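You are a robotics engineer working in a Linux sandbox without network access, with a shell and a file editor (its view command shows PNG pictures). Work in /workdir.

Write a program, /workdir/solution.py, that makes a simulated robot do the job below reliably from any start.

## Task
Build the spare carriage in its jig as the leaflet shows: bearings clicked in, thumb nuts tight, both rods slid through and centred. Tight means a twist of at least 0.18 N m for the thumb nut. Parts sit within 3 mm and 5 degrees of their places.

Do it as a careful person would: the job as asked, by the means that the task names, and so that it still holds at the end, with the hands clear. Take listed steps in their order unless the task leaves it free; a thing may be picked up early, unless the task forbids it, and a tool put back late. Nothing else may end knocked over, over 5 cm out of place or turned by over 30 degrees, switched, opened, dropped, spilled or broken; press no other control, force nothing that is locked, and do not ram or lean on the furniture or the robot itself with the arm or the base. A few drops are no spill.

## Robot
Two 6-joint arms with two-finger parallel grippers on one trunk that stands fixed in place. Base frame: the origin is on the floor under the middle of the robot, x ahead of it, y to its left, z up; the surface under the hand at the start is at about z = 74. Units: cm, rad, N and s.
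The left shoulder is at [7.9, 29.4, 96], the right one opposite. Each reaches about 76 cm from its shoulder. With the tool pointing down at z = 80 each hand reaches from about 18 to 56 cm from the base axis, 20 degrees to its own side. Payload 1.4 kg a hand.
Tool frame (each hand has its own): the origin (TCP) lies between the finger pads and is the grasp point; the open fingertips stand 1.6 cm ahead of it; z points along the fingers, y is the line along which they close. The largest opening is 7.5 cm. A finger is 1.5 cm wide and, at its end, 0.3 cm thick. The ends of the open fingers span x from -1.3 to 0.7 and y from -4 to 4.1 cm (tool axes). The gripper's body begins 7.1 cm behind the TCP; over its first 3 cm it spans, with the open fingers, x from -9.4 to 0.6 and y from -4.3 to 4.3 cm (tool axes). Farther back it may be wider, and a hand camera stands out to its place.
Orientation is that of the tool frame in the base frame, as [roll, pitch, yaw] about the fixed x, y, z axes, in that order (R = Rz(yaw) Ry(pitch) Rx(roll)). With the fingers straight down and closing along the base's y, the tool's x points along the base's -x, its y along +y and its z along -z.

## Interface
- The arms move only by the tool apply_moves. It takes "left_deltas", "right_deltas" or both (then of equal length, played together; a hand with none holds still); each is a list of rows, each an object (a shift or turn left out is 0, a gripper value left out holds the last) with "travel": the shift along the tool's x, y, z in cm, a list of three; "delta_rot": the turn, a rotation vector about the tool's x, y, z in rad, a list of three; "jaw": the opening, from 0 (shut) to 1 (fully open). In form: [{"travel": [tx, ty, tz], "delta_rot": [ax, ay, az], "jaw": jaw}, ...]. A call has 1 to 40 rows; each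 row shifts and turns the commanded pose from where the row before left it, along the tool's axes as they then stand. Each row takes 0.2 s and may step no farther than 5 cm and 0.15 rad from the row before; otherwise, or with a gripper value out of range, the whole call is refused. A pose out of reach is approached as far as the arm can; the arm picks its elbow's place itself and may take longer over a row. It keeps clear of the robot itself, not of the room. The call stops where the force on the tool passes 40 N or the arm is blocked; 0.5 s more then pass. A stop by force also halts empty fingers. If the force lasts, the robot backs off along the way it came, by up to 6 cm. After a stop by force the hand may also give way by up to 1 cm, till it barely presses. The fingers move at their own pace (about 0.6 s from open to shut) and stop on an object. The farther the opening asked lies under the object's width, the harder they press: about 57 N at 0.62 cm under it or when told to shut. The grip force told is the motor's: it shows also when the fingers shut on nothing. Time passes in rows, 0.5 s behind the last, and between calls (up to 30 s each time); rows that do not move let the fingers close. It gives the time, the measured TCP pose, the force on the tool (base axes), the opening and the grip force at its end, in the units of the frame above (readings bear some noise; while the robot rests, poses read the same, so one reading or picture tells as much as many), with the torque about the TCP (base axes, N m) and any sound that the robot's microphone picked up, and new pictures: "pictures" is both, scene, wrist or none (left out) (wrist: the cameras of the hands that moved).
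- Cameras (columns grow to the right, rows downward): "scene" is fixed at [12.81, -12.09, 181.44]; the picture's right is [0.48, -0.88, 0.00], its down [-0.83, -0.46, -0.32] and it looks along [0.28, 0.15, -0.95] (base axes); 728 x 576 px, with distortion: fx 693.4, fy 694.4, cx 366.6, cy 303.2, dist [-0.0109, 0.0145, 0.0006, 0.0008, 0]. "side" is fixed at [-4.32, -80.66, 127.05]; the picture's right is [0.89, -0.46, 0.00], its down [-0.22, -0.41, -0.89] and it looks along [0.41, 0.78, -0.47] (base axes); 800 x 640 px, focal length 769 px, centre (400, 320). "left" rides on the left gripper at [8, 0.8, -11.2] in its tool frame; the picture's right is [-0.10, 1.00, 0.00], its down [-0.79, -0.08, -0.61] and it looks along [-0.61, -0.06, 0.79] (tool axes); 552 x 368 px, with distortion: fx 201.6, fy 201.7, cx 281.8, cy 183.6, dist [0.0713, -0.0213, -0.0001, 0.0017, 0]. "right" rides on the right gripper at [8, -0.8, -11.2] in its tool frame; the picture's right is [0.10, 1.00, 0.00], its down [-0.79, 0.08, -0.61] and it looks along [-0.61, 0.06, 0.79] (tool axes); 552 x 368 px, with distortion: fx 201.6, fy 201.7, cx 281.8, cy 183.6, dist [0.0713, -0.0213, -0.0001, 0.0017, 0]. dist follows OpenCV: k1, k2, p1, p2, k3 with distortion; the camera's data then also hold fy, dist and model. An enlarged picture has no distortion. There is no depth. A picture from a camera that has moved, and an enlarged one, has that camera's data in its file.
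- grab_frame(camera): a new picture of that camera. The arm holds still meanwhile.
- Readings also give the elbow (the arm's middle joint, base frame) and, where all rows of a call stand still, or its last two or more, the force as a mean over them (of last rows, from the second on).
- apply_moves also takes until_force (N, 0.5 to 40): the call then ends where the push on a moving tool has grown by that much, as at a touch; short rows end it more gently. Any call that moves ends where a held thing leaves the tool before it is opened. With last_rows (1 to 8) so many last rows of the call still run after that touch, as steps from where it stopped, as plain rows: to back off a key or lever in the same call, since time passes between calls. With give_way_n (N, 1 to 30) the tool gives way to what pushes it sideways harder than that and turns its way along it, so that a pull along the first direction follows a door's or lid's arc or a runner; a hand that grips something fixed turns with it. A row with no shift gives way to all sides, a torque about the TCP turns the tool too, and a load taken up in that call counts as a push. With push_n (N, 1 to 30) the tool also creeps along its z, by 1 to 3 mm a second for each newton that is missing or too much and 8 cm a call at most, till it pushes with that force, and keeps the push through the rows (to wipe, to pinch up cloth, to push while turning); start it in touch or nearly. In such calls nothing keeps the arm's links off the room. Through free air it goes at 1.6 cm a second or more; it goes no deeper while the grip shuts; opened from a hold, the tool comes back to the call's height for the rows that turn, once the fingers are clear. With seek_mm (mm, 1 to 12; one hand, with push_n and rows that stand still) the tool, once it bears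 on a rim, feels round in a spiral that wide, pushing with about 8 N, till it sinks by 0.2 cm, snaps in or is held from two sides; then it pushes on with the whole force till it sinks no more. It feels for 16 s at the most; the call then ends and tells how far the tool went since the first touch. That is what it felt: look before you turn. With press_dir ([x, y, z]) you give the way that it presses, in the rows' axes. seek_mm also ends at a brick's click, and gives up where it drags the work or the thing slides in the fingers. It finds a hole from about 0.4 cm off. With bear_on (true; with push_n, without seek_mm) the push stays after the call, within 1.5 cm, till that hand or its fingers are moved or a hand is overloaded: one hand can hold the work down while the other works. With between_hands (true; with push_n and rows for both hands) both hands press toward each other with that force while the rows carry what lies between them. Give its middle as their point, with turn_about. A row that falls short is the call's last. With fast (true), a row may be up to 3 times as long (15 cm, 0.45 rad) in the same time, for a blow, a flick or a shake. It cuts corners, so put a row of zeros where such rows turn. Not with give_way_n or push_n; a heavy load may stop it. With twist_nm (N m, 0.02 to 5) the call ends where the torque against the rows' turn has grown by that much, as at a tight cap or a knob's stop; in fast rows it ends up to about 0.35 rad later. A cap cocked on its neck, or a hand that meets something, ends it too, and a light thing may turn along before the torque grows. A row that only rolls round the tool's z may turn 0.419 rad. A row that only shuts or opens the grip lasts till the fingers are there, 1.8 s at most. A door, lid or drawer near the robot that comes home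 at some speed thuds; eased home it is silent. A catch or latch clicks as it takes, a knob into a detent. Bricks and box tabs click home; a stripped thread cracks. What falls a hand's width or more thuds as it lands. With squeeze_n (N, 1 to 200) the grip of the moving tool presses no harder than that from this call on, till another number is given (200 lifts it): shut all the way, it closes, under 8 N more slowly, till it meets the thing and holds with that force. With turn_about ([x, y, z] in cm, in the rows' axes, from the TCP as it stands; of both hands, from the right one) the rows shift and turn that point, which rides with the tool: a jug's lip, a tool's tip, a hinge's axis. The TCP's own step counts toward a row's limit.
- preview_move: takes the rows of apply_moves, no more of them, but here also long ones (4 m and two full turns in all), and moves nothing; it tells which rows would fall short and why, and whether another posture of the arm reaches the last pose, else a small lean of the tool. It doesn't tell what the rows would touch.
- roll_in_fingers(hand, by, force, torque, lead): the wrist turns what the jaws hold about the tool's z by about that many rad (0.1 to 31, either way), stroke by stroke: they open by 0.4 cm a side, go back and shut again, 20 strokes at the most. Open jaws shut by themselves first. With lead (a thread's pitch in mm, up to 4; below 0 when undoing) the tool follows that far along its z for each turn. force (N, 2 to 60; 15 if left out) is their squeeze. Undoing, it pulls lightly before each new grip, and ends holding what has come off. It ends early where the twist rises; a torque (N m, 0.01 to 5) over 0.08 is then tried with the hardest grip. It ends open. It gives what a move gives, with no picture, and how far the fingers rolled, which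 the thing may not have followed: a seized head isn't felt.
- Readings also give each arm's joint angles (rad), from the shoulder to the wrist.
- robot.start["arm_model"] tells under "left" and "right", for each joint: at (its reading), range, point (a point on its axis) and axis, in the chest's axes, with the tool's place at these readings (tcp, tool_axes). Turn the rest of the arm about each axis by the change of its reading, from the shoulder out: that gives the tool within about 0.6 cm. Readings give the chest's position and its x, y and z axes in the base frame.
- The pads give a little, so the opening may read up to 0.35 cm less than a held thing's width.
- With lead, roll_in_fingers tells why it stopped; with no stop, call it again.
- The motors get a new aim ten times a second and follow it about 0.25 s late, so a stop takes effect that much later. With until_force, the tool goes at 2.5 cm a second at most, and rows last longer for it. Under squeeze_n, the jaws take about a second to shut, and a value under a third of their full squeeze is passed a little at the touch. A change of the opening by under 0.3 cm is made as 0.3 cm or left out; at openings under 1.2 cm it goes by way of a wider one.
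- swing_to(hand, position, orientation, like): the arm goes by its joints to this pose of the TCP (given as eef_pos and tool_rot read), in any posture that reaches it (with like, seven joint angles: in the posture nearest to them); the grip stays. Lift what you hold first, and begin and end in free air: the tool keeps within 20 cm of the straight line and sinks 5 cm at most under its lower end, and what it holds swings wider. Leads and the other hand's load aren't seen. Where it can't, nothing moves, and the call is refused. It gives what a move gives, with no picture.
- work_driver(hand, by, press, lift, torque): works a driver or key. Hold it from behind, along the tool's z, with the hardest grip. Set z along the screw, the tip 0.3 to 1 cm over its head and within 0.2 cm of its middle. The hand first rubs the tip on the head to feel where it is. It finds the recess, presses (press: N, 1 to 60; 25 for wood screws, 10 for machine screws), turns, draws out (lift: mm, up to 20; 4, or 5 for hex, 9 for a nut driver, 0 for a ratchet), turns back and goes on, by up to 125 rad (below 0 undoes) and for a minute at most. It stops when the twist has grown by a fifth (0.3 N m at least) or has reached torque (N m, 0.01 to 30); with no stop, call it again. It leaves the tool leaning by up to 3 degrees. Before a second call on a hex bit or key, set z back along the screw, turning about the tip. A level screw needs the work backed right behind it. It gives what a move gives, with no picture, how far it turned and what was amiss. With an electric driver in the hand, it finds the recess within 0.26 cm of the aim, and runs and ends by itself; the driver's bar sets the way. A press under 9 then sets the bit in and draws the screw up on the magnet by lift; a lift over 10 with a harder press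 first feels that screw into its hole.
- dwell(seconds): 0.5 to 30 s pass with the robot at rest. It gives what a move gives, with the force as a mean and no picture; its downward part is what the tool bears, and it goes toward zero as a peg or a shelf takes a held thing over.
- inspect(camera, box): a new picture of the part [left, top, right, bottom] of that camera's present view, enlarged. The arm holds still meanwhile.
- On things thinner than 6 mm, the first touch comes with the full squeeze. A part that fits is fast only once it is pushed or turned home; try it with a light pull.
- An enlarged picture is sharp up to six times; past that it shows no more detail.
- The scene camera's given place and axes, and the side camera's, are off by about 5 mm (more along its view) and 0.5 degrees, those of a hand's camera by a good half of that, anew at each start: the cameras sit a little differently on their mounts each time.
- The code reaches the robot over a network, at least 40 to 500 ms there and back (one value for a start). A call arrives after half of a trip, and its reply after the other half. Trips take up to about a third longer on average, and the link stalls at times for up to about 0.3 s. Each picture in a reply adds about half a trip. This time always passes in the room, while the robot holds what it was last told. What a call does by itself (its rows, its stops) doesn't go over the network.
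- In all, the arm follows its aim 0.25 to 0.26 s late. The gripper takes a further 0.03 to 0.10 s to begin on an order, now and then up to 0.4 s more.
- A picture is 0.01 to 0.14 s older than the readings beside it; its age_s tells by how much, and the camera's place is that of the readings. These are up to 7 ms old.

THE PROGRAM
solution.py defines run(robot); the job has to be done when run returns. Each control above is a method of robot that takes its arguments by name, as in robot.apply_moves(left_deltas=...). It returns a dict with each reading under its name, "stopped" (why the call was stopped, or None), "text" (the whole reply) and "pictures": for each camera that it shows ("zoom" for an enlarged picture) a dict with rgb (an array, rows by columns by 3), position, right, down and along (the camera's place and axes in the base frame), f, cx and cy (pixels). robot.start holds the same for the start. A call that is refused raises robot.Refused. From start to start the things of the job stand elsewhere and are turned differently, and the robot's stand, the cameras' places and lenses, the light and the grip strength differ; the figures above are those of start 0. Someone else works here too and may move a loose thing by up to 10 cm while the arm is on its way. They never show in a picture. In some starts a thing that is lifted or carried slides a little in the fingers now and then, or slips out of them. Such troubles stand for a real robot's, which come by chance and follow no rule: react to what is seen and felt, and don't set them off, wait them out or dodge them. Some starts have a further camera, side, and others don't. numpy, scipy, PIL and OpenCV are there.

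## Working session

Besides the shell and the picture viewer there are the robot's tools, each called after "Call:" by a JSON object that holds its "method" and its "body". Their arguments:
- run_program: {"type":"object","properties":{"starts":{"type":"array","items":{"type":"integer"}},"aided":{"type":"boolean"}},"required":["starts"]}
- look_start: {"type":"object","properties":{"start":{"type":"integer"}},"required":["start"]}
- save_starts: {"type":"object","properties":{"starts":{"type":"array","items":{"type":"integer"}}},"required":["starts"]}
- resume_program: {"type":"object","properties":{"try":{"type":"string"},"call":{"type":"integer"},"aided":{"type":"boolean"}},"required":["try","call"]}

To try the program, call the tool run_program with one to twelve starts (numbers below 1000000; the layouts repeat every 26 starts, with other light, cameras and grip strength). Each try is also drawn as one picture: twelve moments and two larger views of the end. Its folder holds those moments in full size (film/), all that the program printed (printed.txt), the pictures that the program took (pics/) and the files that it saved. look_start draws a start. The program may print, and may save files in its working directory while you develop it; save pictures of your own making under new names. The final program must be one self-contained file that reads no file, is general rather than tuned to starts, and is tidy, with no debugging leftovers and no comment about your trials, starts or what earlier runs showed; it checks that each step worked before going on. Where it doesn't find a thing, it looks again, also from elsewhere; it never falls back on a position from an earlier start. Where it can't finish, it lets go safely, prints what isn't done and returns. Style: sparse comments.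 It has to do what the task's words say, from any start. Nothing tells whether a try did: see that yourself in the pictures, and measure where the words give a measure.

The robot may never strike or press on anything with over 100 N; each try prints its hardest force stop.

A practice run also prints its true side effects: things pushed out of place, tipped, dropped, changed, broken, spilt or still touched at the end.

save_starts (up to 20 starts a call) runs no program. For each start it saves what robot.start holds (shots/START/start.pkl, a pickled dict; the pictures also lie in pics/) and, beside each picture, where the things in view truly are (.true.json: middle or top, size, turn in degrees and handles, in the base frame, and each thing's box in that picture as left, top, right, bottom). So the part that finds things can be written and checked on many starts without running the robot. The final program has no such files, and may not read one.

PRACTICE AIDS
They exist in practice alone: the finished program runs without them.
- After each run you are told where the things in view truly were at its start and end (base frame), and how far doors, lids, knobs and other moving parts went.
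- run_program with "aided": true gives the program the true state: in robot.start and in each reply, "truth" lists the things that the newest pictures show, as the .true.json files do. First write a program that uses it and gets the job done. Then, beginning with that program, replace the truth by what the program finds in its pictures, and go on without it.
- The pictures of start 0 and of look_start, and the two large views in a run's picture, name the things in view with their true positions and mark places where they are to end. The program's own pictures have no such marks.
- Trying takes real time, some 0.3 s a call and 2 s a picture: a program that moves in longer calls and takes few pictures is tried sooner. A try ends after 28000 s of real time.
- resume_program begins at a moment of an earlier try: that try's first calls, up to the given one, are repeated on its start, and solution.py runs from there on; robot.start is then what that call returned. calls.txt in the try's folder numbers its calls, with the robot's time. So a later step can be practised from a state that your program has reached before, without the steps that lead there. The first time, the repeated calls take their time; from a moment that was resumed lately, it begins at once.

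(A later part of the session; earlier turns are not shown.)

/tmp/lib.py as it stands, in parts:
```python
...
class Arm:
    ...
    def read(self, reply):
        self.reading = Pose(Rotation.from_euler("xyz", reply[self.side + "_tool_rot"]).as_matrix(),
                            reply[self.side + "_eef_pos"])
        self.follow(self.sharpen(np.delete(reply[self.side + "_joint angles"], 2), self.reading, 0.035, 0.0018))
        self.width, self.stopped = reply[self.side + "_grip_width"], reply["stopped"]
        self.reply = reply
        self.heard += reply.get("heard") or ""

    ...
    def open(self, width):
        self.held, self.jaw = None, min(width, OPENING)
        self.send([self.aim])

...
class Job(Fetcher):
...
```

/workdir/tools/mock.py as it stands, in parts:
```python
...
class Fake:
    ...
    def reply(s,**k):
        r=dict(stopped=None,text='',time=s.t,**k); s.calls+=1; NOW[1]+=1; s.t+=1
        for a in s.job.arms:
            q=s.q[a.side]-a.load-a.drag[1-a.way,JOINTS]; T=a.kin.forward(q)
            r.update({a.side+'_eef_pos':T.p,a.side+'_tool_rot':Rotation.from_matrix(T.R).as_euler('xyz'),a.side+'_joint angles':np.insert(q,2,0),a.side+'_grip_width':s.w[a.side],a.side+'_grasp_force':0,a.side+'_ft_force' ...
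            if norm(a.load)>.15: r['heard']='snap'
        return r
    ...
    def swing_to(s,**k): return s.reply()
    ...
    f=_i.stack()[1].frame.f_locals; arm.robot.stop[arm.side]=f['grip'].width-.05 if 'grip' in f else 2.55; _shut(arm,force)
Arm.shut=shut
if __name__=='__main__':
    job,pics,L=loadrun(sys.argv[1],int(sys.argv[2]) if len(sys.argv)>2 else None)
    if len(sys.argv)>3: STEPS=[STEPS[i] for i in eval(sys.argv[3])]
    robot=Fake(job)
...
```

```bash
        merit -= 0.02 * np.abs(points[:, 1] - 0.3 * base[1])
        spots = []
        for i in np.argsort(-merit):
            if free[i] > 2.6 and len(spots) < 12 and all(norm(points[i] - p) > 5 for _, p in spots):
                spots.append((merit[i], points[i]))
        return spots

    def staging(self, arm, room, kind, hold, width, spots, lenience=1.0):
        """The best way to set a thing down so that it comes to rest as it is needed."""
        attitudes = []
        for yaw, tilt in itertools.product(np.arange(24) * 15 * RAD, TILTS):
            R = tool_axes(yaw, tilt)
            lean, amiss = leaning(kind, R @ hold.R[:, 2], self.jig.R[:, 1])
            depth = -np.min(hold(kind.points) @ R[2] - R[2] @ hold.p)
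            fingers = min(R[2] @ (vec(x, 0, 1.49) - hold.p) for x in (FRONT, -0.65))
            drop = max(0.03, 0.15 - fingers - depth)
            if lean < lenience * RAD and drop < 0.6 * lenience:
                attitudes.append((1.7 * lean / RAD + amiss + 2 * drop, R, depth + drop))
        found = None
        for cost, R, height in sorted(attitudes, key=lambda a: a[0]):
            for merit, spot in spots:
                if found and 1.6 + merit - cost < found[0]:
                    break
                tool = Pose(R, vec(*spot[:2], TABLE + height) - R @ hold.p)
                ease = room.ease(arm, tool, (width + 1.0,))
                if ease is not None and (not found or ease + merit - cost > found[0]):
                    points = (tool @ hold)(kind.points)
                    if room.tree.query(points)[0].min() > 0.8 and inset(self.table, points).min() > 1:
                        found = ease + merit - cost, tool
        return found

    def choose(self, thing, place, arms, near=None):
        """The best grip: one that serves for the place as well, else one to set the thing down with."""
        room, options = self.room(thing), {}
        for grip in grips(thing):
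            for arm in arms:
                ease = room.ease(arm, grip.tool, (grip.span + 0.7, grip.width), lift=3)
                if ease is not None:
                    merit = ease - grip.cost - (0.8 * near.gap(grip.tool)[1] if near else 0)
                    options[arm, grip.key] = best([(merit, arm, grip), options.get((arm, grip.key), (None,))])
        options = sorted(options.values(), key=lambda o: -o[0])
        spots = self.free_spots(room, thing.kind, place)
        for margin in (1.0, 0.45, None, 0.12) if thing.kind in SMALL else (1.0, 0.45, 0.12, None):
            found = None
            for merit, arm, grip in options:
                if found and merit + (1.3 if margin else 2.8) < found[0]:
                    break
                then = (self.placing(arm, room, thing.kind, grip.hold, grip.width, place, margin) if margin else
                        self.staging(arm, room, thing.kind, grip.hold, grip.width, spots))
                if then and (not found or merit + then[0] > found[0]):
                    found = merit + then[0], arm, grip
            if found:
                note('plan', thing.kind.name, thing.pose.p, thing.pose.R[:, 2], found[1].side, 'margin', margin, 'merit', float(found[0]), 'z', found[2].tool.R[:, 2], 'y', found[2].tool.R[:, 1])  #DBG
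                return found
        return None

    def opening(self, arm, thing, grip):
        room = self.room(thing)
        return next((grip.span + more for more in (1.8, 1.4, 1.0) if room.clearance(arm, grip.tool, grip.span + more) > 0.25),
                    grip.span + 0.7)

    def pick(self, thing, place):
        """Takes the thing up; gives the arm that holds it, or None."""
        plan = self.choose(thing, place, self.arms)
        if not plan:
            self.rake(thing)
            return None
        _, arm, grip = plan
        for _ in range(3):
            self.travel(arm, grip.tool.moved(5.5 * UP), grip.span + 1.8)
            thing = self.find_again(arm, thing)
            plan = thing and self.choose(thing, place, [arm], grip.tool)
            if not plan:
                return None
            before, (_, arm, grip) = grip, plan
            shift, turn = before.tool.gap(grip.tool)
            if shift < 2.5 and turn < 0.4:
                break
        else:
            self.travel(arm, grip.tool.moved(4 * UP))
        return arm if self.take(arm, thing, grip) else None

    def take(self, arm, thing, grip):
        arm.jaw = self.opening(arm, thing, grip)
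        arm.move(grip.tool.moved(3.0 * UP), 1.5)
        arm.move(grip.tool.moved(2.2 * UP))
        before = thing.pose
        if not self.measure(arm, thing):
            self.rise(arm, 4)
            return False
        tool = grip.tool.moved(thing.pose.p - before.p)
        long = 1 if thing.kind is COVER else 2
        if abs(before.R[2, long]) < 0.9:
            tool = tool.turned(swing(before.R[:, long], thing.pose.R[:, long])[2] * UP, thing.pose.p)
        arm.move(tool.moved(1.6 * UP))
        arm.settle(tool.moved(1.5 * UP), TIP, 0.12, 3)
        arm.move(tool, 0.5, free=False)
        arm.settle(tool, TIP, 0.15, 2)
        note('at grip', arm.miss(tool, grip.hold.p))  #DBG
        arm.shut(SQUEEZE[thing.kind])
        note('shut', float(arm.width), 'of', float(grip.width))  #DBG
        if not -min(0.6, grip.width / 2) < arm.width - grip.width < 0.15:
            arm.open(grip.span + 1.0)
            self.rise(arm, 5)
            return False
        pitch = rotvec(arm.pose().R.T @ tool.R) * (0, 1, 0)
        arm.held, arm.gripped = thing, arm.width
        arm.hold = Pose(rot(pitch) @ grip.hold.R, arm.pose().inv()(thing.pose.p) * (1, 0, 1))
        self.rise(arm, 4.5, 1.0)
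        self.measure_held(arm)
        return True

    def find_again(self, arm, thing):
        """Looks for the thing at its place and then around it; it may have been moved."""
        kind, centre = thing.kind, thing.pose.p
        if kind not in SMALL:
            self.look_around(arm, centre, 7)
            found = thing if self.measure(arm, thing) else None
        else:
            nearest = lambda radius: min((t for t in self.look_around(arm, centre, radius) if t.kind is kind),
                                         key=lambda t: norm(t.pose.p - centre), default=None)
            found = nearest(5)
            if not found or norm(found.pose.p - centre) > 2.5:
                found = thing if self.measure(arm, thing, 0.62) else nearest(13)
        self.things = [t for t in self.things if t not in (thing, found)] + [found] * bool(found)
        self.prune(found)
        return found

    def raking(self, thing):
        """The best stroke that draws a part to a handier place with the side of the shut fingers."""
        room, choices, centre = self.room(thing), [], thing.pose.p
        points = thing.pose(thing.kind.points)
        top = points[:, 2].max()
        for arm, skew in itertools.product(self.arms, (0, 8, -8, 18, -18, 30, -30, 45, -45)):
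            out = rot(skew * RAD * UP) @ unit((centre - arm.kin.base) * (1, 1, 0))
            heading, edge = math.atan2(out[1], out[0]), np.max((points - centre) @ out)
            for length in (3, 4.5, 6):
                track = centre - np.linspace(1, length, 8)[:, None] * out
                free = min(room.tree.query(track)[0].min(), room.slabs.distance(track * (1, 1, 0) + (TABLE + 0.4) * UP).min())
                if free < edge + 0.7:
                    break
                handy = min(free - edge, 2.5) / 2.5 - 0.25 * max(0, norm((track[-1] - arm.kin.base)[:2]) - 67.5)
                for roll, tilt, beyond in itertools.product((90, -90), range(45, 70, 4), (1.0, 0.6, 0.2, -0.3, -0.8, -1.2)):
                    R = tool_axes(heading, tilt * RAD, roll * RAD)
                    sunk = max(0, beyond) * math.tan((80 - tilt) * RAD)
                    tool = Pose(R, vec(*(centre + (edge + beyond) * out)[:2], top + 0.22 - sunk) - 1.49 * R[:, 2])
                    eases = [room.ease(arm, tool.moved(-back * out), (0.0,), 0.05, 2.5) for back in (0, length)]
                    if None not in eases:
                        choices.append((min(eases) + handy + 1.5 * min(beyond, 0.7) + sunk, arm, tool, -length * out))
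        return best(choices)

    def rake(self, thing):
        for _ in range(2):
            plan = self.raking(thing)
            if not plan:
                return
            _, arm, tool, stroke = plan
            self.travel(arm, tool.moved(5 * UP + 0.3 * stroke), 0.0)
            before, thing = thing.pose.p, self.find_again(arm, thing)
            if not thing or norm(thing.pose.p - before) > 3:
                return
        arm.move(arm.reachable(tool.moved(2 * UP)))
        plan = self.measure(arm, thing) and self.raking(thing)
        if plan and plan[1] is arm:
            _, arm, tool, stroke = plan
            note('rake', thing.kind.name, thing.pose.p, arm.side, tool.R[:, 2], tool.R[:, 0], tool.p + 1.49 * tool.R[:, 2] - thing.pose.p, stroke, 'spare', arm.solve(tool)[1])  #DBG
            arm.move(tool.moved(1.5 * UP))
            arm.settle(tool.moved(1.2 * UP), TIP, 0.12, 3)
            arm.move(tool, 0.4, free=False)
            note('  at', arm.miss(tool, TIP)); arm.look_at(footprint(thing.pose.p, 3))  #DBG
            arm.glide(arm.line(tool, tool.moved(stroke), 0.3), -2.0 * UP, push=True)
            note('  end', arm.miss(tool.moved(stroke), TIP)); arm.look_at(footprint(thing.pose.p + stroke, 5))  #DBG
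            arm.press(0 * UP, 2)
            thing.pose = thing.pose.moved(stroke)
        self.rise(arm, 5)

    def let_go(self, arm, more=0.7):
        thing = arm.held
        thing.pose = arm.pose() @ arm.hold
        arm.open(arm.width + more + 0.2)
        return thing

    def lay_down(self, thing):
        """Takes it that a thing has come to rest below where it was."""
        axis, centre = thing.pose.R[:, 2], thing.pose.p
        if thing.kind is COVER:
            R, height = rot(swing(axis, UP)) @ thing.pose.R, 0.25
        else:
            axis = UP if abs(axis[2]) > 0.7 and thing.kind is not ROD else unit(axis * (1, 1, 0))
            R, height = about(axis), thing.kind.extent(axis)
        thing.pose = Pose(R, vec(*centre[:2], floor_at([t for t in self.things if t is not thing], centre) + height))

    def set_down(self, arm, place):
        kind, room = arm.held.kind, self.room(arm.held)
        spots = self.free_spots(room, kind, place)
        found = self.staging(arm, room, kind, arm.hold, arm.width, spots) or self.staging(arm, room, kind, arm.hold, arm.width, spots, 6)
        if not found:
            raise Stuck("there is no place to set the " + kind.name + " down")
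        tool = found[1]
        note('stage', tool.p, (tool @ arm.hold).R[:, 2])  #DBG
        self.travel(arm, tool.moved(4 * UP))
        arm.move(tool.moved(0.8 * UP))
        for depth in (0, 0.25, 0.5):
            arm.move(tool.moved(-depth * UP), 0.4, free=False)
            if arm.miss(tool.moved(-depth * UP), arm.hold.p)[2] < -0.15:
                break
        self.lay_down(self.let_go(arm, 1.0))
        self.rise(arm, 5)

    def search(self, kind):
        for views in (VIEWS, MORE_VIEWS):
            pics = self.scan(self.left, views) + self.scan(self.right, views)
            if views is VIEWS:
                first = pics
            if kind not in SMALL:
                self.list_large(first + pics * (views is not VIEWS), kind)
            self.list_parts(first + pics * (views is not VIEWS))
            if any(self.failed(t) < 3 for t in self.likeliest(kind)):
                return
        self.failures = []

    def fetch(self, kind, place):
        """Ends with a part of this kind in a hand that can bring it to the place."""
        searches = 0
        for _ in range(16):
            arm = next((a for a in self.arms if a.held), None)
            things = [t for t in self.likeliest(kind) if self.failed(t) < 3]
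            if arm:
                found = self.placing(arm, self.room(arm.held), kind, arm.hold, arm.width + 0.1, place)
                if found:
                    return arm, found[1]
                self.set_down(arm, place)
            elif things:
                thing = min(things, key=lambda t: norm(t.pose.p - place.p) + 20 * self.failed(t))
                self.failures.append(thing.pose.p)
                if self.pick(thing, place):
                    self.failures.pop()
            elif searches < 3:
                searches += 1
                self.search(kind)
        raise Stuck("no " + kind.name + " could be " + ("fetched" if things else "found"))

    def recover(self):
        """After a move was stopped: sees what the hand still holds, and gets clear."""
        arm = self.busy
        arm.read(arm.robot.dwell(seconds=1.0))
        arm.resume()
        thing, arm.held = arm.held, arm.held if arm.holds() else None
        if thing and not arm.held and arm.width > 0.4:
            arm.held, arm.gripped = thing, arm.width
            self.rise(arm, 3, 1.0)
            self.set_down(arm, self.jig)
        elif thing and not arm.held:
            thing.pose = arm.pose() @ arm.hold
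            self.lay_down(thing)
        elif not thing and arm.jaw == 0 and arm.width > 0.4:
            arm.open(arm.width + 1.2)
        self.rise(arm, 4, 1.0)
        if arm.held:
            self.measure_held(arm)
E
git -C /workdir status >/dev/null 2>&1; mv src/h_job.py /tmp/h_job_old.py; cat > src/i_job.py <<'E'


# ---------------------------------------------------------------- building

# The leaflet's steps, in the carriage's axes.
STEPS = ([(BEARING, Pose(ALONG, clip)) for clip in CLIPS]
         + [(IDLER, Pose(p=[x, y, 1.0])) for x, y, _ in PINS]
         + [(SPACER, Pose(p=[x, y, 1.0])) for x, y, _ in STUDS]
         + [(COVER, Pose(p=[0, 0, 2.25]))]
         + [(NUT, Pose(p=[x, y, 3.15])) for x, y, _ in STUDS]
         + [(ROD, Pose(ALONG, [x, 0, 1.05])) for x in (4.2, -4.2)])
TIGHT = 0.38         # N m as read: the twist asked for, the wrist's friction and a margin


class Job(Fetcher):
    def aligned(self, arm, seat):
        """The tool's pose with the held thing at its seat, turned no more than that needs."""
        held = arm.pose() @ arm.hold
        if arm.held.kind is not COVER:
            axis = held.R[:, 2]
            seat = Pose(rot(swing(axis, seat.R[:, 2] * np.sign(axis @ seat.R[:, 2]))) @ held.R, seat.p)
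        return seat @ arm.hold.inv()

    def register(self, arm, guide):
        """Measures the held thing and the carriage from where the hand stands; guide: the points that matter."""
        kind, held = arm.held.kind, (arm.pose() @ arm.hold)(arm.held.kind.points * 1.15)
        close = arm.look_at(guide if kind is ROD else np.vstack([held, guide]), kind.zoom)
        wide = arm.look_at(self.jig(footprint(0 * UP, 7.5)))
        self.measure_held(arm, [close, arm.look_at(held)] if kind is ROD else [close])
        pose = arm.camera().inv() @ self.jig
        fit = Fit([wide, close], self.assembly(), pose, stiffness(0.25, 0.006), self.occluders(arm, close) + [(STAND, pose)],
                  reaches=(9, 5, 2.5))
        note('register', fit.support, fit.count, (arm.camera() @ fit.pose)(self.jig.inv()(guide.mean(0))) - guide.mean(0), twist(self.jig, arm.camera() @ fit.pose)[3:] * 57); snap('reg', fit, [wide, close])  #DBG
        if fit.support > 0.55:
            arm.anchor(self.jig, fit.pose)

    def line_up(self, arm, seat):
        """Brings the held thing just above its guide; gives the tool's pose with the thing seated."""
        entry = ENTRY[arm.held.kind]
        for _ in range(3):
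            self.register(arm, footprint(seat.p + (entry - 1) * UP, 1.2, 0.6))
            tool = self.aligned(arm, seat)
            miss = arm.miss(tool.moved((entry + 0.9) * UP), arm.hold.p)
            note('line up', miss)  #DBG
            arm.move(tool.moved((entry + 0.5) * UP), 0.5)
            if norm(miss[:2]) < 0.35:
                break
        return tool

    def hover(self, arm, seat):
        entry = ENTRY[arm.held.kind]
        self.travel(arm, seat.moved((3.5 + max(entry, 1.6)) * UP) @ arm.hold.inv())
        self.sight(arm)
        self.measure_held(arm)
        arm.move(self.aligned(arm, seat).moved((entry + 0.9) * UP), 1.0)

    def lay_in(self, arm, seat):
        """Lowers a bearing onto its clip; where it stands on the clip's end, tries anew."""
        self.hover(arm, seat)
        for other in self.arms:
            other.heard = ""
        for _ in range(3):
            tool = self.line_up(arm, seat)
            arm.settle(tool.moved(0.9 * UP), arm.hold.p, 0.08)
            arm.move(tool.moved(0.45 * UP), 0.3, free=False)
            arm.settle(tool.moved(0.45 * UP), arm.hold.p, 0.12, 2)
            arm.move(tool, 0.3, free=False)
            miss = arm.miss(tool, arm.hold.p)
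            note('on clip', miss)  #DBG
            if miss[2] > -0.45 and norm(miss[:2]) < 0.25:
                break
            arm.move(tool.moved(1.4 * UP), 0.5, free=False)
        else:
            arm.move(tool, 0.3, free=False)
        return True

    def slip_on(self, arm, seat):
        """Lowers a bored thing over its pin or studs; where it stands on their tips, tries a little aside."""
        self.hover(arm, seat)
        kind, entry = arm.held.kind, ENTRY[arm.held.kind]
        out = unit(arm.camera().R[:, 2] * (1, 1, 0))
        for ahead, aside in ((0, 0), (0, 0), (0.13, 0), (-0.13, 0), (0, 0.12), (0, -0.12), (0.26, 0), (-0.26, 0)):
            tool = self.line_up(arm, seat).moved(ahead * out + aside * cross(UP, out))
            foot = arm.hold.p - arm.pose().R[2] * kind.half
            arm.settle(tool.moved((entry + 0.3) * UP), foot, 0.05)
            note('lined', arm.miss(tool.moved((entry + 0.3) * UP), foot))  #DBG
            arm.move(tool.moved((entry - 0.8) * UP), 0.25, free=False)
            note('entering', (ahead, aside), arm.miss(tool.moved(entry * UP), foot))  #DBG
            if arm.miss(tool.moved(entry * UP), foot)[2] > 0.33:
                if kind is NUT:
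                    self.turn(arm, seat.p, -0.9)
                    arm.press(0 * UP, 2)
                else:
                    arm.move(Pose(arm.pose().R, vec(*arm.pose().p[:2], tool.p[2] + 0.1)), 0.5, free=False)
                    note('down', arm.miss(tool, foot))  #DBG
                return True
            arm.move(tool.moved((entry + 0.9) * UP), 0.5, free=False)
        return False

    def thread(self, arm, seat):
        """Slides the held rod through the first bearing and into the second."""
        axis = seat.R[:, 2]
        mouth, at = seat.p - 4.8 * axis, lambda depth: self.aligned(arm, seat).moved((depth - ENTRY[ROD]) * axis)
        self.travel(arm, seat.moved(-(ENTRY[ROD] + 3) * axis + 5 * UP) @ arm.hold.inv())
        self.sight(arm)
        self.measure_held(arm)
        arm.move(arm.reachable(at(-3)), 1.0)
        arm.move(at(-1.2), 0.6)
        self.register(arm, footprint(mouth - 0.5 * axis, 1.6))
        for up, aside in ((0, 0), (0, 0), (0.15, 0), (-0.15, 0), (0.3, 0), (-0.3, 0), (0, 0.13), (0, -0.13), (0.45, 0), (-0.45, 0)):
            arm.settle(at(-0.8), arm.hold(10 * UP), 0.1, 3)
            self.register(arm, footprint(mouth - 0.5 * axis, 1.6))
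            tip, shift = arm.hold(10 * UP), up * UP + aside * cross(axis, UP)
            note('line up', arm.miss(at(-0.8), tip), twist(arm.pose(), at(-0.8))[3:] * 57)  #DBG
            arm.settle(at(-0.45).moved(shift), tip, 0.05)
            note('lined', arm.miss(at(-0.45).moved(shift), tip))  #DBG
            arm.move(at(1.3).moved(shift), 0.3, free=False)
            note('entering', (up, aside), arm.miss(at(1.3), tip))  #DBG
            if arm.miss(at(1.3), tip) @ axis < 0.6:
                break
            arm.move(at(-1.3), 0.5, free=False)
        else:
            arm.move(arm.reachable(at(-3)), 0.6)
            self.rise(arm, 4, 1.0)
            return False
        for depth in (4, 6.5, ENTRY[ROD] - ROD_SHORT):
            with contextlib.suppress(Setback):
                arm.move(at(depth).moved(shift), 0.5, free=False)
            note('sliding', depth, arm.miss(at(depth), tip), np.round(arm.aim - arm.q, 3).tolist())  #DBG
        return True

    def bring(self, kind, place):
        """Fetches a thing, puts it on its guide and lets go; gives it, or None if it didn't go on."""
        arm, seat = self.fetch(kind, place)
        checkpoint(self, 'held', arm=arm.side, seat=seat)  #DBG
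        if not {BEARING: self.lay_in, ROD: self.thread}.get(kind, self.slip_on)(arm, seat):
            self.set_down(arm, place)
            return None
        return self.let_go(arm)

    def check(self, thing, place):
        """Looks whether a thing has slid down to its seat; one that is seen to hang counts as loose."""
        seen = self.seen_at(self.busy, thing.kind, place, (0, 0.5, 1.0))
        if seen and seen.p[2] > place.p[2] + 0.4:
            self.sight(self.busy)
            seen = self.seen_at(self.busy, thing.kind, place, (0, 0.5, 1.0))
        thing.pose = seen or place
        return thing.pose.p[2] < place.p[2] + 0.4

    def click(self, thing, place):
        """Presses a bearing home with the shut fingertips, till it snaps."""
        room, point, choices = self.room(thing), vec(0.3, 0, 2.27), []
        for arm, yaw, tilt in itertools.product(self.arms, (0, -15, 15, -30, 30), TILTS[TILTS > 0]):
            R = self.jig.R @ tool_axes(yaw * RAD, tilt)
            tool = Pose(R, place.p - R @ point)
            ease = room.ease(arm, tool, (0.0,), lift=2.5)
            if ease is not None:
                far = norm(place.p - arm.kin.base)
                choices.append((ease - 0.5 * tilt - 0.01 * abs(yaw) - 0.5 * (arm is not self.busy) - 0.2 * max(0, far - 54), arm, tool))
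        snapped = lambda: any("snap" in a.heard for a in self.arms)
        for _ in range(2):
            seen = self.seen_at(self.busy, BEARING, place, (0, 0.4))
            thing.pose = seen or place
            if snapped() or not choices or seen and (abs(seen.R[2, 2]) > 0.075 or norm((seen.p - place.p)[:2]) > 0.4):
                break
            _, arm, tool = best(choices)
            note('click', arm.side, math.degrees(math.acos(-tool.R[2, 2])), float(norm(place.p - arm.kin.base)))  #DBG
            self.travel(arm, tool.moved(3.5 * UP), 0.0)
            self.sight(arm)
            arm.move(tool.moved(0.8 * UP))
            arm.settle(tool.moved(0.7 * UP), point, 0.1, 3)
            arm.move(tool.moved(0.1 * UP), 0.3, free=False)
            with contextlib.suppress(Setback):
                for force in (6, 14, 16, 18, 20, 22, 24, 26):
                    arm.press(force * arm.easiest(-UP, 12 * RAD), 3)
                    note('press', force, arm.heard, arm.miss(tool, point), arm.reply[arm.side + '_ft_force'])  #DBG
                    if snapped():
                        break
            arm.press(0 * UP, 3)
            self.rise(arm, 4)
            if snapped():
                break
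        return snapped()

    def turning(self, room, arm, centres):
        """The tilt and the range of headings that give the longest clockwise stroke on a nut."""
        out = centres[0] - arm.kin.base
        headings, choices = math.atan2(out[1], out[0]) + np.arange(100, -101, -10) * RAD, []
        for tilt in np.arange(0, 46, 5) * RAD:
            free = [all(room.ease(arm, nut_grip(c, heading, tilt), (3.6,), 0.25, 2, 0.4) is not None for c in centres)
                    for heading in headings]
            runs, n = ndimage.label(free)
            for k in range(n):
                span = headings[runs == k + 1]
                choices.append((span[0] - span[-1] - 1.5 * tilt, arm, tilt, span[0], span[-1]))
        return best(choices)

    def turn(self, arm, centre, angle, **options):
        """Turns the gripped nut about its stud, bearing down on it all the while; tells whether that was stopped."""
        start, n = arm.pose(), math.ceil(abs(angle) / 0.1) + 2
        goals = [arm.solve(start.turned(angle * s * s * (3 - 2 * s) * UP, centre))[0] for s in np.arange(1, n + 1) / n]
        try:
            arm.glide(goals, -3.0 * UP, push=True, **options)
        except Setback:
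            return True
        finally:  #DBG
            note('turn', float(angle), 'did', twist(start, arm.pose())[3:], 'at', arm.pose()(start.inv()(centre)) - centre, arm.reply[arm.side + '_moment'], float(arm.width))  #DBG
        return False

    def tighten(self, arm, centre):
        """Turns the gripped nut on in small steps; tells whether it then bears the full twist."""
        start, twists = arm.pose(), []
        for step in range(1, 15):
            with contextlib.suppress(Setback):
                arm.glide([arm.solve(start.turned(-0.04 * step * UP, centre))[0]], -2.0 * UP, push=True)
            twists.append(arm.reply[arm.side + "_moment"][2])
            if np.sum(np.array(twists) > TIGHT) == 3:
                break
        note('tighten', np.array(twists))  #DBG
        return np.sum(np.array(twists) > TIGHT) >= 2

    def screw_down(self, nut, place):
        """Runs a nut down its stud, stroke by stroke, and tightens it."""
        room = self.room(nut, *self.loose(CARRIAGE))
        plans = [self.turning(room, a, [place.p, place.p + 0.6 * UP]) for a in self.arms]
        if not any(plans):
            raise Stuck("the nut can't be turned")
        _, arm, tilt, first, last = best([(p[0] + 0.4 * (p[1] is self.busy), *p[1:]) for p in plans if p])
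        note('strokes', arm.side, math.degrees(tilt), math.degrees(first), math.degrees(last))  #DBG
        height, near = min(nut.pose.p[2] - place.p[2], 0.7), False
        self.travel(arm, nut_grip(place.p, first, tilt).moved(4.5 * UP), 3.8)
        self.sight(arm)
        arm.move(nut_grip(place.p, first, tilt).moved(2 * UP))
        for _ in range(math.ceil(75 / (first - last))):
            seen = self.seen_at(arm, NUT, place, (height, height + 0.3, height - 0.3))
            height = np.clip(seen.p[2] - place.p[2] if seen else height - 0.02 * (first - last), 0, 1.2)
            nut.pose = place.moved(height * UP)
            tool = nut_grip(nut.pose.p, first, tilt)
            if arm.pose().gap(tool)[0] > 0.6:
                arm.move(tool, 0.5)
            arm.settle(tool, TIP, 0.15, 2)
            arm.shut(45)
            note('regrip', arm.miss(tool, TIP), float(arm.width))  #DBG
            gone = arm.width < 2
            tight = not gone and near and self.tighten(arm, nut.pose.p)
            heading = lambda: (first + last) / 2 + twist(nut_grip(nut.pose.p, (first + last) / 2, tilt), arm.pose())[5]
            if not gone and not tight:
                near = self.turn(arm, nut.pose.p, last - heading(), twist_nm=0.25) or height < 0.25
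            arm.press(0 * UP, 2)
            arm.open(3.8)
            if gone or tight:
                self.rise(arm, 4, 1.0)
                return tight
            now = heading()
            arm.glide([arm.solve(nut_grip(nut.pose.p, now + (first - now) * s * s * (3 - 2 * s), tilt))[0]
                       for s in np.linspace(0, 1, math.ceil(abs(first - now) / 0.12) + 2)])
        raise Stuck("a nut does not get tight")

    def push_rod(self, rod, place, offset, short):
        """Pushes the end that stands out with the side of the shut fingers, till the rod is so far from centred."""
        way, point = -np.sign(offset) * place.R[:, 2], vec(-0.1, 0, 0.8)
        room, choices, start = self.room(rod), [], abs(offset) + 1.4
        for arm, tilt in itertools.product(self.arms, TILTS[TILTS >= 0]):
            R = self.jig.R @ tool_axes(0, tilt)
            tool = Pose(R, place.p - (10.42 + short) * way - R @ point)
            eases = [room.ease(arm, tool.moved(-back * way), (0.0,), lift=2.5, margin=0.3) for back in (0, start / 2, start)]
            if None not in eases:
                choices.append((min(eases) + 0.5 * (arm is self.busy), arm, tool))
        if not choices:
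            raise Stuck("a rod's end can't be reached")
        _, arm, tool = best(choices)
        note('push', arm.side, math.degrees(math.acos(-tool.R[2, 2])), float(offset), float(short))  #DBG
        self.travel(arm, tool.moved(3 * UP - start * way), 0.0)
        self.sight(arm)
        arm.move(tool.moved(-start * way), 0.6)
        arm.settle(tool.moved(-start * way), point, 0.15, 2)
        arm.move(tool.moved(-1.0 * way), 0.4)
        self.sight(arm)
        for _ in range(14):
            rest = arm.miss(tool, point) @ way
            note('  creep', arm.miss(tool, point))  #DBG
            if rest < 0.06:
                break
            arm.move(tool.moved(-max(0.0, 0.55 * rest - 0.06) * way), 0.3)
        arm.look_at(footprint(tool(point), 2))  #DBG
        arm.move(tool.moved(-1.2 * way), 0.5, free=False)
        self.rise(arm, 4)

    def rod_offset(self, place, guess):
        """How far along its axis a rod in the bearings is seen from centred, or None."""
        arm = self.busy
        for tilt, height in ((15, 6.5), (25, 9)):
            self.travel(arm, Pose(self.jig.R @ tool_axes(0, tilt * RAD), place.p + height * UP), 0.0)
            self.sight(arm)
            seen = []
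            for end in (-1, 1):
                pose = place @ Pose(p=guess * UP)
                pic = arm.look_at(footprint(pose(10 * end * UP), 2.6))
                seen.append(rod_end([pic], pic.pose.inv() @ pose, [pic.hand, (STAND + self.assembly(), pic.pose.inv() @ self.jig)], end, 2.0))
            note('ends', np.array(seen).ravel())  #DBG
            shifts = [shift for shift, clearness in seen if clearness > 8]
            if len(shifts) == 2 and np.ptp(shifts) < 0.5 or len(shifts) == 1 and height > 8:
                return guess + np.mean(shifts)
        return None

    def centre(self, rod, place):
        """Pushes a rod through its bearings till both ends stand out alike."""
        offset, short = (rod.pose.p - place.p) @ place.R[:, 2], 0.0
        for _ in range(5):
            way = -np.sign(offset)
            self.push_rod(rod, place, offset, short)
            rod.pose = place.moved(-way * 0.01 * place.R[:, 2])
            offset = self.rod_offset(place, 0.0)
            if offset is None:
                return False
            rod.pose = place @ Pose(p=offset * UP)
            if abs(offset) < 0.16:
                return True
            short += 0.6 * np.clip(offset * way, -0.4, 0.4)
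        return abs(offset) < 0.3

    def mount(self, kind, place):
        finish, thing = {BEARING: self.click, NUT: self.screw_down, ROD: self.centre}.get(kind, self.check), None
        stopped = False
        for _ in range(10):
            try:
                if stopped:
                    stopped = False
                    self.recover()
                thing = thing or self.bring(kind, place)
                if thing:
                    self.rise(self.busy, 4, 1.0)
                    checkpoint(self, 'let go', thing=thing)  #DBG
                    if finish(thing, place):
                        thing.pose, thing.mounted = place, True
                        return
                    note('NOT DONE', kind.name)  #DBG
                thing = None
            except Setback as setback:
                note('SETBACK', str(setback))  #DBG
                stopped = True
        raise Stuck("the " + kind.name + " could not be put in")

    def build(self):
        if not self.jig:  #DBG
            self.survey()
        for kind, pose in STEPS:
            place = self.jig @ pose
            if not any(t.mounted and t.kind is kind and norm(t.pose.p - place.p) < 1 for t in self.things):  #DBG
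                checkpoint(self, kind.name)  #DBG
                self.mount(kind, place)
        checkpoint(self, 'end')  #DBG
        self.park(self.busy)
E
./mk.sh && sed -i 's/WANTED/SMALL/g' tools/*.py && python - <<'E'
import re
s=open('/workdir/exp/dbg0.py').read()
s=s.replace("    job.__dict__.update({a:unplain(b,job) for a,b in S['job'].items()})","    job.failures=[]; job.__dict__.update({a:unplain(b,job) for a,b in S['job'].items()})")
open('/workdir/exp/dbg0.py','w').write(s)
s=open('/workdir/tools/mock.py').read()
s=s.replace("    def swing_to(s,**k): return s.reply()","    def swing_to(s,**k): return s.reply()\n    dwell=swing_to")
s=s.replace("a.side+'_moment':[0,0,0]","a.side+'_moment':[0,0,.5]")
s=s.replace("snap=lambda *a:None","snap=lambda *a:None\nrod_end=lambda *a:(0.,50.)")
s=s.replace("s.n=0; s.links","s.n=0; s.links").replace("'click',","'click','push','rake','NOT','SETB',")
open('/workdir/tools/mock.py','w').write(s)
E
./mk.sh; time python tools/mock.py 015_start1093 2>&1 | cut -c1-200 | tail -50
```

```text
   230 c154 plan idler [36.9   1.31 74.7 ] [ 0. -0.  1.] right margin 1.00 merit 2.72 z [ 0.32  0.27 -0.91] y [-0.64  0.77  0.  ]
   259 c175 plan idler [42.42 12.85 74.7 ] [-0. -0.  1.] right margin 1.00 merit 2.76 z [ 0.27  0.32 -0.91] y [-0.77  0.64  0.  ]
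   265 c177 plan idler [42.42 12.85 74.7 ] [-0. -0.  1.] right margin 1.00 merit 2.76 z [ 0.27  0.32 -0.91] y [-0.77  0.64  0.  ]
   293 c198 plan idler [48.83 18.06 74.7 ] [0. 0. 1.] right margin 1.00 merit 2.41 z [ 0.47  0.56 -0.68] y [-0.77  0.64  0.  ]
   299 c200 plan idler [48.83 18.06 74.7 ] [0. 0. 1.] right margin 1.00 merit 2.41 z [ 0.47  0.56 -0.68] y [-0.77  0.64  0.  ]
   328 c221 plan spacer [58.06  9.59 75.8 ] [ 0. -0.  1.] left margin 1.00 merit 2.18 z [ 0.69 -0.25 -0.68] y [0.34 0.94 0.  ]
   340 c225 plan spacer [58.06  9.59 75.8 ] [ 0. -0.  1.] left margin 1.00 merit 2.18 z [ 0.69 -0.25 -0.68] y [0.34 0.94 0.  ]
   489 c350 stage [43.45 -9.95 77.01] [-0.01  0.01  1.  ]
   501 c355 plan spacer [44.1  -9.96 75.  ] [0. 0. 1.] right margin 1.00 merit 2.30 z [ 0.37  0.21 -0.91] y [-0.5   0.87  0.  ]
   514 c359 plan spacer [44.1  -9.96 75.  ] [0. 0. 1.] right margin 1.00 merit 2.30 z [ 0.37  0.21 -0.91] y [-0.5   0.87  0.  ]
   678 c496 stage [ 42.91 -10.    77.01] [ 0.01 -0.    1.  ]
   690 c501 plan spacer [42.85 -9.4  75.  ] [0. 0. 1.] right margin 1.00 merit 2.30 z [ 0.37  0.21 -0.91] y [-0.5   0.87  0.  ]
   693 c503 plan spacer [42.85 -9.4  75.  ] [0. 0. 1.] right margin 1.00 merit 2.30 z [ 0.37  0.21 -0.91] y [-0.5   0.87  0.  ]
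   858 c640 stage [ 42.99 -10.    77.13] [0.01 0.   1.  ]
   870 c645 plan spacer [42.86 -9.39 75.  ] [0. 0. 1.] right margin 1.00 merit 2.30 z [ 0.37  0.21 -0.91] y [-0.5   0.87  0.  ]
   873 c647 plan spacer [42.86 -9.39 75.  ] [0. 0. 1.] right margin 1.00 merit 2.30 z [ 0.37  0.21 -0.91] y [-0.5   0.87  0.  ]
  1038 c784 stage [ 42.99 -10.    77.13] [0.01 0.   1.  ]
  1050 c789 plan spacer [42.86 -9.39 75.  ] [0. 0. 1.] right margin 1.00 merit 2.30 z [ 0.37  0.21 -0.91] y [-0.5   0.87  0.  ]
  1053 c791 plan spacer [42.86 -9.39 75.  ] [0. 0. 1.] right margin 1.00 merit 2.30 z [ 0.37  0.21 -0.91] y [-0.5   0.87  0.  ]
  1218 c928 stage [ 42.99 -10.    77.13] [ 0.01 -0.    1.  ]
  1229 c933 plan spacer [42.86 -9.39 75.  ] [0. 0. 1.] right margin 1.00 merit 2.30 z [ 0.37  0.21 -0.91] y [-0.5   0.87  0.  ]
  1232 c935 plan spacer [42.86 -9.39 75.  ] [0. 0. 1.] right margin 1.00 merit 2.30 z [ 0.37  0.21 -0.91] y [-0.5   0.87  0.  ]
  1397 c1072 stage [ 42.99 -10.    77.13] [ 0.01 -0.    1.  ]
  1409 c1077 plan spacer [42.86 -9.39 75.  ] [0. 0. 1.] right margin 1.00 merit 2.30 z [ 0.37  0.21 -0.91] y [-0.5   0.87  0.  ]
  1412 c1079 plan spacer [42.86 -9.39 75.  ] [0. 0. 1.] right margin 1.00 merit 2.30 z [ 0.37  0.21 -0.91] y [-0.5   0.87  0.  ]
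  1577 c1216 stage [ 42.99 -10.    77.13] [ 0.01 -0.    1.  ]
  1589 c1221 plan spacer [42.86 -9.39 75.  ] [0. 0. 1.] right margin 1.00 merit 2.30 z [ 0.37  0.21 -0.91] y [-0.5   0.87  0.  ]
  1592 c1223 plan spacer [42.86 -9.39 75.  ] [0. 0. 1.] right margin 1.00 merit 2.30 z [ 0.37  0.21 -0.91] y [-0.5   0.87  0.  ]
  1756 c1360 stage [ 42.99 -10.    77.13] [ 0.01 -0.    1.  ]
  1768 c1365 plan spacer [42.86 -9.39 75.  ] [0. 0. 1.] right margin 1.00 merit 2.30 z [ 0.37  0.21 -0.91] y [-0.5   0.87  0.  ]
  1771 c1367 plan spacer [42.86 -9.39 75.  ] [0. 0. 1.] right margin 1.00 merit 2.30 z [ 0.37  0.21 -0.91] y [-0.5   0.87  0.  ]
  1936 c1504 stage [ 42.98 -10.    77.13] [0.01 0.   1.  ]
  1948 c1509 plan spacer [42.86 -9.39 75.  ] [0. 0. 1.] right margin 1.00 merit 2.30 z [ 0.37  0.21 -0.91] y [-0.5   0.87  0.  ]
  1951 c1511 plan spacer [42.86 -9.39 75.  ] [0. 0. 1.] right margin 1.00 merit 2.30 z [ 0.37  0.21 -0.91] y [-0.5   0.87  0.  ]
  2116 c1648 stage [ 42.98 -10.    77.13] [ 0.01 -0.    1.  ]
  2127 c1653 Traceback (most recent call last):
  File "/workdir/tools/mock.py", line 55, in <module>
    try: job.build()
         ~~~~~~~~~^^
  File "<string>", line 2353, in build
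  File "<string>"
  2127 c1653 Traceback (most recent call last):
  File "/workdir/tools/mock.py", line 55, in <module>
    try: job.build()
         ~~~~~~~~~^^
  File "<string>", line 2353, in build
  File "<string>", line 2344, in mount
Stuck: the spacer could not be put in

calls 1063 pics 590 t 2128.4000000001256 cpu 33.990450620651245
real	0m34.533s
user	0m54.357s
sys	0m1.290s
```

```bash
cd /workdir && grep -n -A22 "c225 plan spacer" /tmp/mock.txt | cut -c1-170
```

```text
360:   340 c225 plan spacer [58.06  9.59 75.8 ] [ 0. -0.  1.] left margin 1.00 merit 2.18 z [ 0.69 -0.25 -0.68] y [0.34 0.94 0.  ]
361-   342 c226    text left 
362-   344 c227    text left 
363-   344 c228 measure spacer 0.90 500 [0. 0. 0.] [0. 0. 1.]
364-   345 c229    text left 
365-   347 c230    text left 
366-   348 c231    text left 
367-   350 c232    text left 
368-   352 c233    text left 
369-   354 c234    text left 
370-   355 c235    text left 
371-   355 c235 at grip [-0.6   0.03 -1.14]
372-   356 c236    text left 
373-   356 c236 shut 1.35 of 1.40
374-   359 c237    text left 
375-   359 c238 held spacer 0.90 500 1 [ 0.  0. -0. -0.  0. -0.] w 1.35
376-   359 c238 CHECKPOINT held
377-   359 c238 travel left [ 57.01 -11.15  86.39] rise 0 least 3.39
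378-   362 c239    text left 
379-   362 c240 sight left doubt 0.10 sup 0.90 500 [0. 0. 0. 0. 0. 0.]
380-   362 c241 held spacer 0.90 500 1 [ 0.  0. -0. -0. -0. -0.] w 1.35
381-   365 c242    text left 
382-   365 c244 held spacer 0.90 500 1 [ 0.  0. -0.  0. -0. -0.] w 1.35
```

```bash
cd /workdir && python - <<'E'
s=open('/workdir/tools/mock.py').read()
s=s.replace("    def swing_to(s,**k): return s.reply()\n    dwell=swing_to","    def swing_to(s,**k):\n        a=getattr(s.job,k['hand']); s.q[a.side]=a.aim.copy(); a.way=a.way*0; a.load=a.load*0; return s.reply()\n    def dwell(s,**k): return s.reply()")
s=s.replace("stopped=None,text=''","stopped=None,text='time'")
open('/workdir/tools/mock.py','w').write(s)
E
time python tools/mock.py 015_start1093 2>&1 | cut -c1-200 | grep -v "margin 1.00" | tail -40
```

```text
    31 c23 click right 35.00 60.82
    78 c54 click right 30.00 58.90
   129 c86 click right 15.00 53.43
   179 c119 click right 10.00 51.23
   368 c246 plan spacer [71.21 20.28 75.  ] [-0.  0.  1.] left margin None merit 3.83 z [ 0.75 -0.13 -0.64] y [0.17 0.98 0.  ]
   374 c248 plan spacer [71.21 20.28 75.  ] [-0.  0.  1.] left margin None merit 3.83 z [ 0.75 -0.13 -0.64] y [0.17 0.98 0.  ]
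   385 c256 stage [42.9 -9.4 75.7] [-0.  0.  1.]
   522 c337 strokes right 35.00 80.24 -39.76
  1146 c559 Traceback (most recent call last):
  File "/workdir/tools/mock.py", line 56, in <module>
    try: job.build()
         ~~~~~~~~~^^
  File "<string>", line 2353, in build
  File "<string>",
  1146 c559 Traceback (most recent call last):
  File "/workdir/tools/mock.py", line 56, in <module>
    try: job.build()
         ~~~~~~~~~^^
  File "<string>", line 2353, in build
  File "<string>", line 2336, in mount
  File "<string>", line 2259, in screw_down
Stuck: a nut does not get tight

calls 419 pics 140 t 1147.0000000000896 cpu 16.43753433227539
real	0m16.907s
user	0m23.814s
sys	0m0.539s
```

```bash
cd /workdir && python - <<'E'
s=open('/workdir/tools/mock.py').read()
s=s.replace("Arm.shut=shut\n","Arm.shut=shut\n_turn=Job.turn\nJob.turn=lambda *a,**k:_turn(*a,**k) or True\n")
open('/workdir/tools/mock.py','w').write(s)
E
export OMP_NUM_THREADS=1 OPENBLAS_NUM_THREADS=1; ls -d runs/015* | sed 's/runs.//' | grep -v 1096 | xargs -P2 -I{} sh -c 'python tools/mock.py {} > /tmp/m_{}.txt 2>&1'; for f in /tmp/m_015*; do echo == $f; cut -c1-170 $f | grep -v -E "margin 1.00|click" | tail -n 22; done
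```

```text
== /tmp/m_015_start1092.txt
   540 c335 strokes right 5.00 129.76 -70.24
   634 c380 strokes right 0.00 119.03 -80.97
   736 c432 push right 5.00 -6.20 0.00
   813 c478 push right 0.00 -6.19 0.00
   842 c494 CHECKPOINT end
   842 c494 travel right [ 26. -48.  98.] rise 0 least 3.09
calls 346 pics 149 t 848.6000000000362 cpu 21.20626187324524
== /tmp/m_015_start1093.txt
   368 c246 plan spacer [71.21 20.28 75.  ] [-0.  0.  1.] left margin None merit 3.83 z [ 0.75 -0.13 -0.64] y [0.17 0.98 0.  ]
   374 c248 plan spacer [71.21 20.28 75.  ] [-0.  0.  1.] left margin None merit 3.83 z [ 0.75 -0.13 -0.64] y [0.17 0.98 0.  ]
   385 c256 stage [42.9 -9.4 75.7] [-0.  0.  1.]
   522 c337 strokes right 35.00 80.24 -39.76
   569 c357 plan nut [66.07 16.5  75.56] [ 0.05 -0.08  1.  ] left margin None merit 4.21 z [ 0.63 -0.11 -0.77] y [0.17 0.98 0.  ]
   582 c361 plan nut [66.07 16.5  75.56] [ 0.05 -0.08  1.  ] left margin None merit 4.21 z [ 0.63 -0.11 -0.77] y [0.17 0.98 0.  ]
   593 c369 stage [43.1  -8.1  75.88] [ 0. -0.  1.]
   652 c401 strokes right 30.00 80.32 -59.68
   742 c450 push right 25.00 -6.20 0.00
   819 c496 push right 10.00 -6.19 0.00
   846 c511 CHECKPOINT end
   846 c511 travel right [ 26. -48.  98.] rise 0 least 3.29
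calls 357 pics 155 t 852.4000000000368 cpu 21.1073317527771
== /tmp/m_015_start1094.txt
   389 c260 rake spacer [71.89  3.91 75.  ] left [ 0.65 -0.53 -0.54] [ 0.64  0.77 -0.  ] [ 1.31 -1.08  0.78] [-3.47  2.87 -0.  ] spare 2.45
   484 c317 plan nut [44.25 13.72 75.74] [ 0.18 -0.16 -0.97] right margin None merit -0.21 z [-0.23  0.75 -0.62] y [-0.96 -0.3   0.  ]
   490 c319 plan nut [44.25 13.72 75.74] [ 0.18 -0.16 -0.97] right margin None merit -0.21 z [-0.23  0.75 -0.62] y [-0.96 -0.3   0.  ]
   500 c327 stage [37.22 -2.01 76.32] [ 0.5  -0.87 -0.02]
   517 c334 plan nut [37.51 -2.48 75.3 ] [ 0.5  -0.87 -0.  ] right margin None merit 2.41 z [-0.29  0.5  -0.82] y [-0.87 -0.5   0.  ]
   523 c336 plan nut [37.51 -2.48 75.3 ] [ 0.5  -0.87  0.  ] right margin None merit 2.41 z [-0.29  0.5  -0.82] y [-0.87 -0.5   0.  ]
   533 c344 stage [37.21 -1.99 75.77] [ 0.21 -0.37  0.91]
   586 c374 strokes right 0.00 125.75 -74.25
   679 c419 strokes right 0.00 114.05 -85.95
   791 c473 push right 5.00 -6.21 0.00
   869 c519 push right 0.00 -6.21 0.00
   899 c535 CHECKPOINT end
   899 c535 travel right [ 26. -48.  98.] rise 0 least 3.09
calls 376 pics 160 t 904.4000000000441 cpu 45.962433099746704
== /tmp/m_015_start1095.txt
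     0 c0 plan bearing [65.7   0.5  74.75] [-0.65  0.76 -0.  ] left margin None merit 3.44 z [ 0.48 -0.55 -0.68] y [0.76 0.65 0.  ]
     5 c2 plan bearing [65.7   0.5  74.75] [-0.65  0.76 -0.  ] left margin None merit 3.44 z [ 0.48 -0.55 -0.68] y [0.76 0.65 0.  ]
    16 c10 stage [40.5  -6.24 75.78] [ 0.  1. -0.]
   567 c347 strokes left 30.00 26.66 -93.34
   641 c388 strokes right 10.00 122.51 -67.49
   737 c439 push right 20.00 -6.18 0.00
   805 c484 push right 0.00 -6.19 0.00
   834 c500 CHECKPOINT end
   834 c500 travel right [ 26. -48.  98.] rise 0 least 3.15
calls 349 pics 152 t 841.0000000000334 cpu 21.84784722328186
== /tmp/m_015_start1098.txt
     0 c0 plan bearing [66.95 16.85 74.75] [ 1.    0.05 -0.  ] left margin None merit 3.60 z [ 0.69  0.03 -0.72] y [-0.05  1.    0.  ]
     4 c2 plan bearing [66.95 16.85 74.75] [ 1.    0.05 -0.  ] left margin None merit 3.70 z [ 0.69  0.03 -0.72] y [-0.05  1.    0.  ]
    15 c10 stage [42.    1.15 75.85] [0. 1. 0.]
   552 c343 strokes left 35.00 32.80 -87.20
   627 c384 strokes right 25.00 98.05 -51.95
   714 c434 push right 20.00 -6.21 0.00
   784 c480 push right 0.00 -6.19 0.00
   813 c496 CHECKPOINT end
   813 c496 travel right [ 26. -48.  98.] rise 0 least 2.99
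calls 345 pics 152 t 820.2000000000305 cpu 22.982999086380005
== /tmp/m_015_start1099.txt
   516 c325 strokes left 30.00 41.25 -98.75
   592 c366 strokes right 30.00 97.46 -42.54
   693 c417 push right 25.00 -6.20 0.00
   768 c463 push right 5.00 -6.18 0.00
   796 c478 CHECKPOINT end
   796 c478 travel right [ 26. -48.  98.] rise 0 least 3.01
calls 330 pics 149 t 802.80000000003 cpu 25.27999997138977
== /tmp/m_015_start1100.txt
   393 c251 Traceback (most recent call last):
  File "/workdir/tools/mock.py", line 58, in <module>
    try: job.build()
         ~~~~~~~~~^^
  File "<string>", line 2353, in build
  File "<string>",
   393 c251 Traceback (most recent call last):
  File "/workdir/tools/mock.py", line 58, in <module>
    try: job.build()
         ~~~~~~~~~^^
  File "<string>", line 2353, in build
  File "<string>", line 2332, in mount
  File "<string>", line 2136, in bring
  File "<string>", line 1983, in fetch
Stuck: no bearing could be found

calls 140 pics 111 t 393.9999999999905 cpu 5.68484354019165
== /tmp/m_015_start1105.txt
   559 c336 strokes left 10.00 69.76 -130.24
   654 c381 strokes right 5.00 131.04 -68.96
   757 c433 push right 10.00 -6.20 0.00
   834 c480 push right 0.00 -6.21 0.00
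   863 c496 CHECKPOINT end
   863 c496 travel right [ 26. -48.  98.] rise 0 least 2.96
calls 348 pics 149 t 870.4000000000389 cpu 28.69399094581604
== /tmp/m_015_start1107.txt
   509 c326 strokes left 5.00 67.60 -132.40
   597 c369 strokes right 10.00 130.47 -69.53
   696 c421 push right 15.00 -6.18 0.00
   764 c466 push right 0.00 -6.19 0.00
   792 c481 CHECKPOINT end
   792 c481 travel right [ 26. -48.  98.] rise 0 least 3.01
calls 333 pics 149 t 798.4000000000291 cpu 30.826564073562622
== /tmp/m_015_start1109.txt
   521 c326 strokes left 5.00 68.74 -131.26
   601 c369 strokes right 5.00 130.31 -69.69
   713 c423 push left 10.00 6.19 0.00
   786 c469 push left 0.00 6.20 0.00
   816 c485 CHECKPOINT end
   816 c485 travel left [26. 48. 98.] rise 0 least 2.93
calls 337 pics 149 t 822.8000000000325 cpu 35.372759103775024
== /tmp/m_015_start1116.txt
   543 c335 strokes right 5.00 130.82 -69.18
   638 c380 strokes right 0.00 120.27 -79.73
   725 c430 push right 5.00 -6.18 0.00
   795 c475 push right 0.00 -6.19 0.00
   824 c491 CHECKPOINT end
   824 c491 travel right [ 26. -48.  98.] rise 0 least 3.06
calls 343 pics 149 t 830.6000000000323 cpu 27.250779151916504
```

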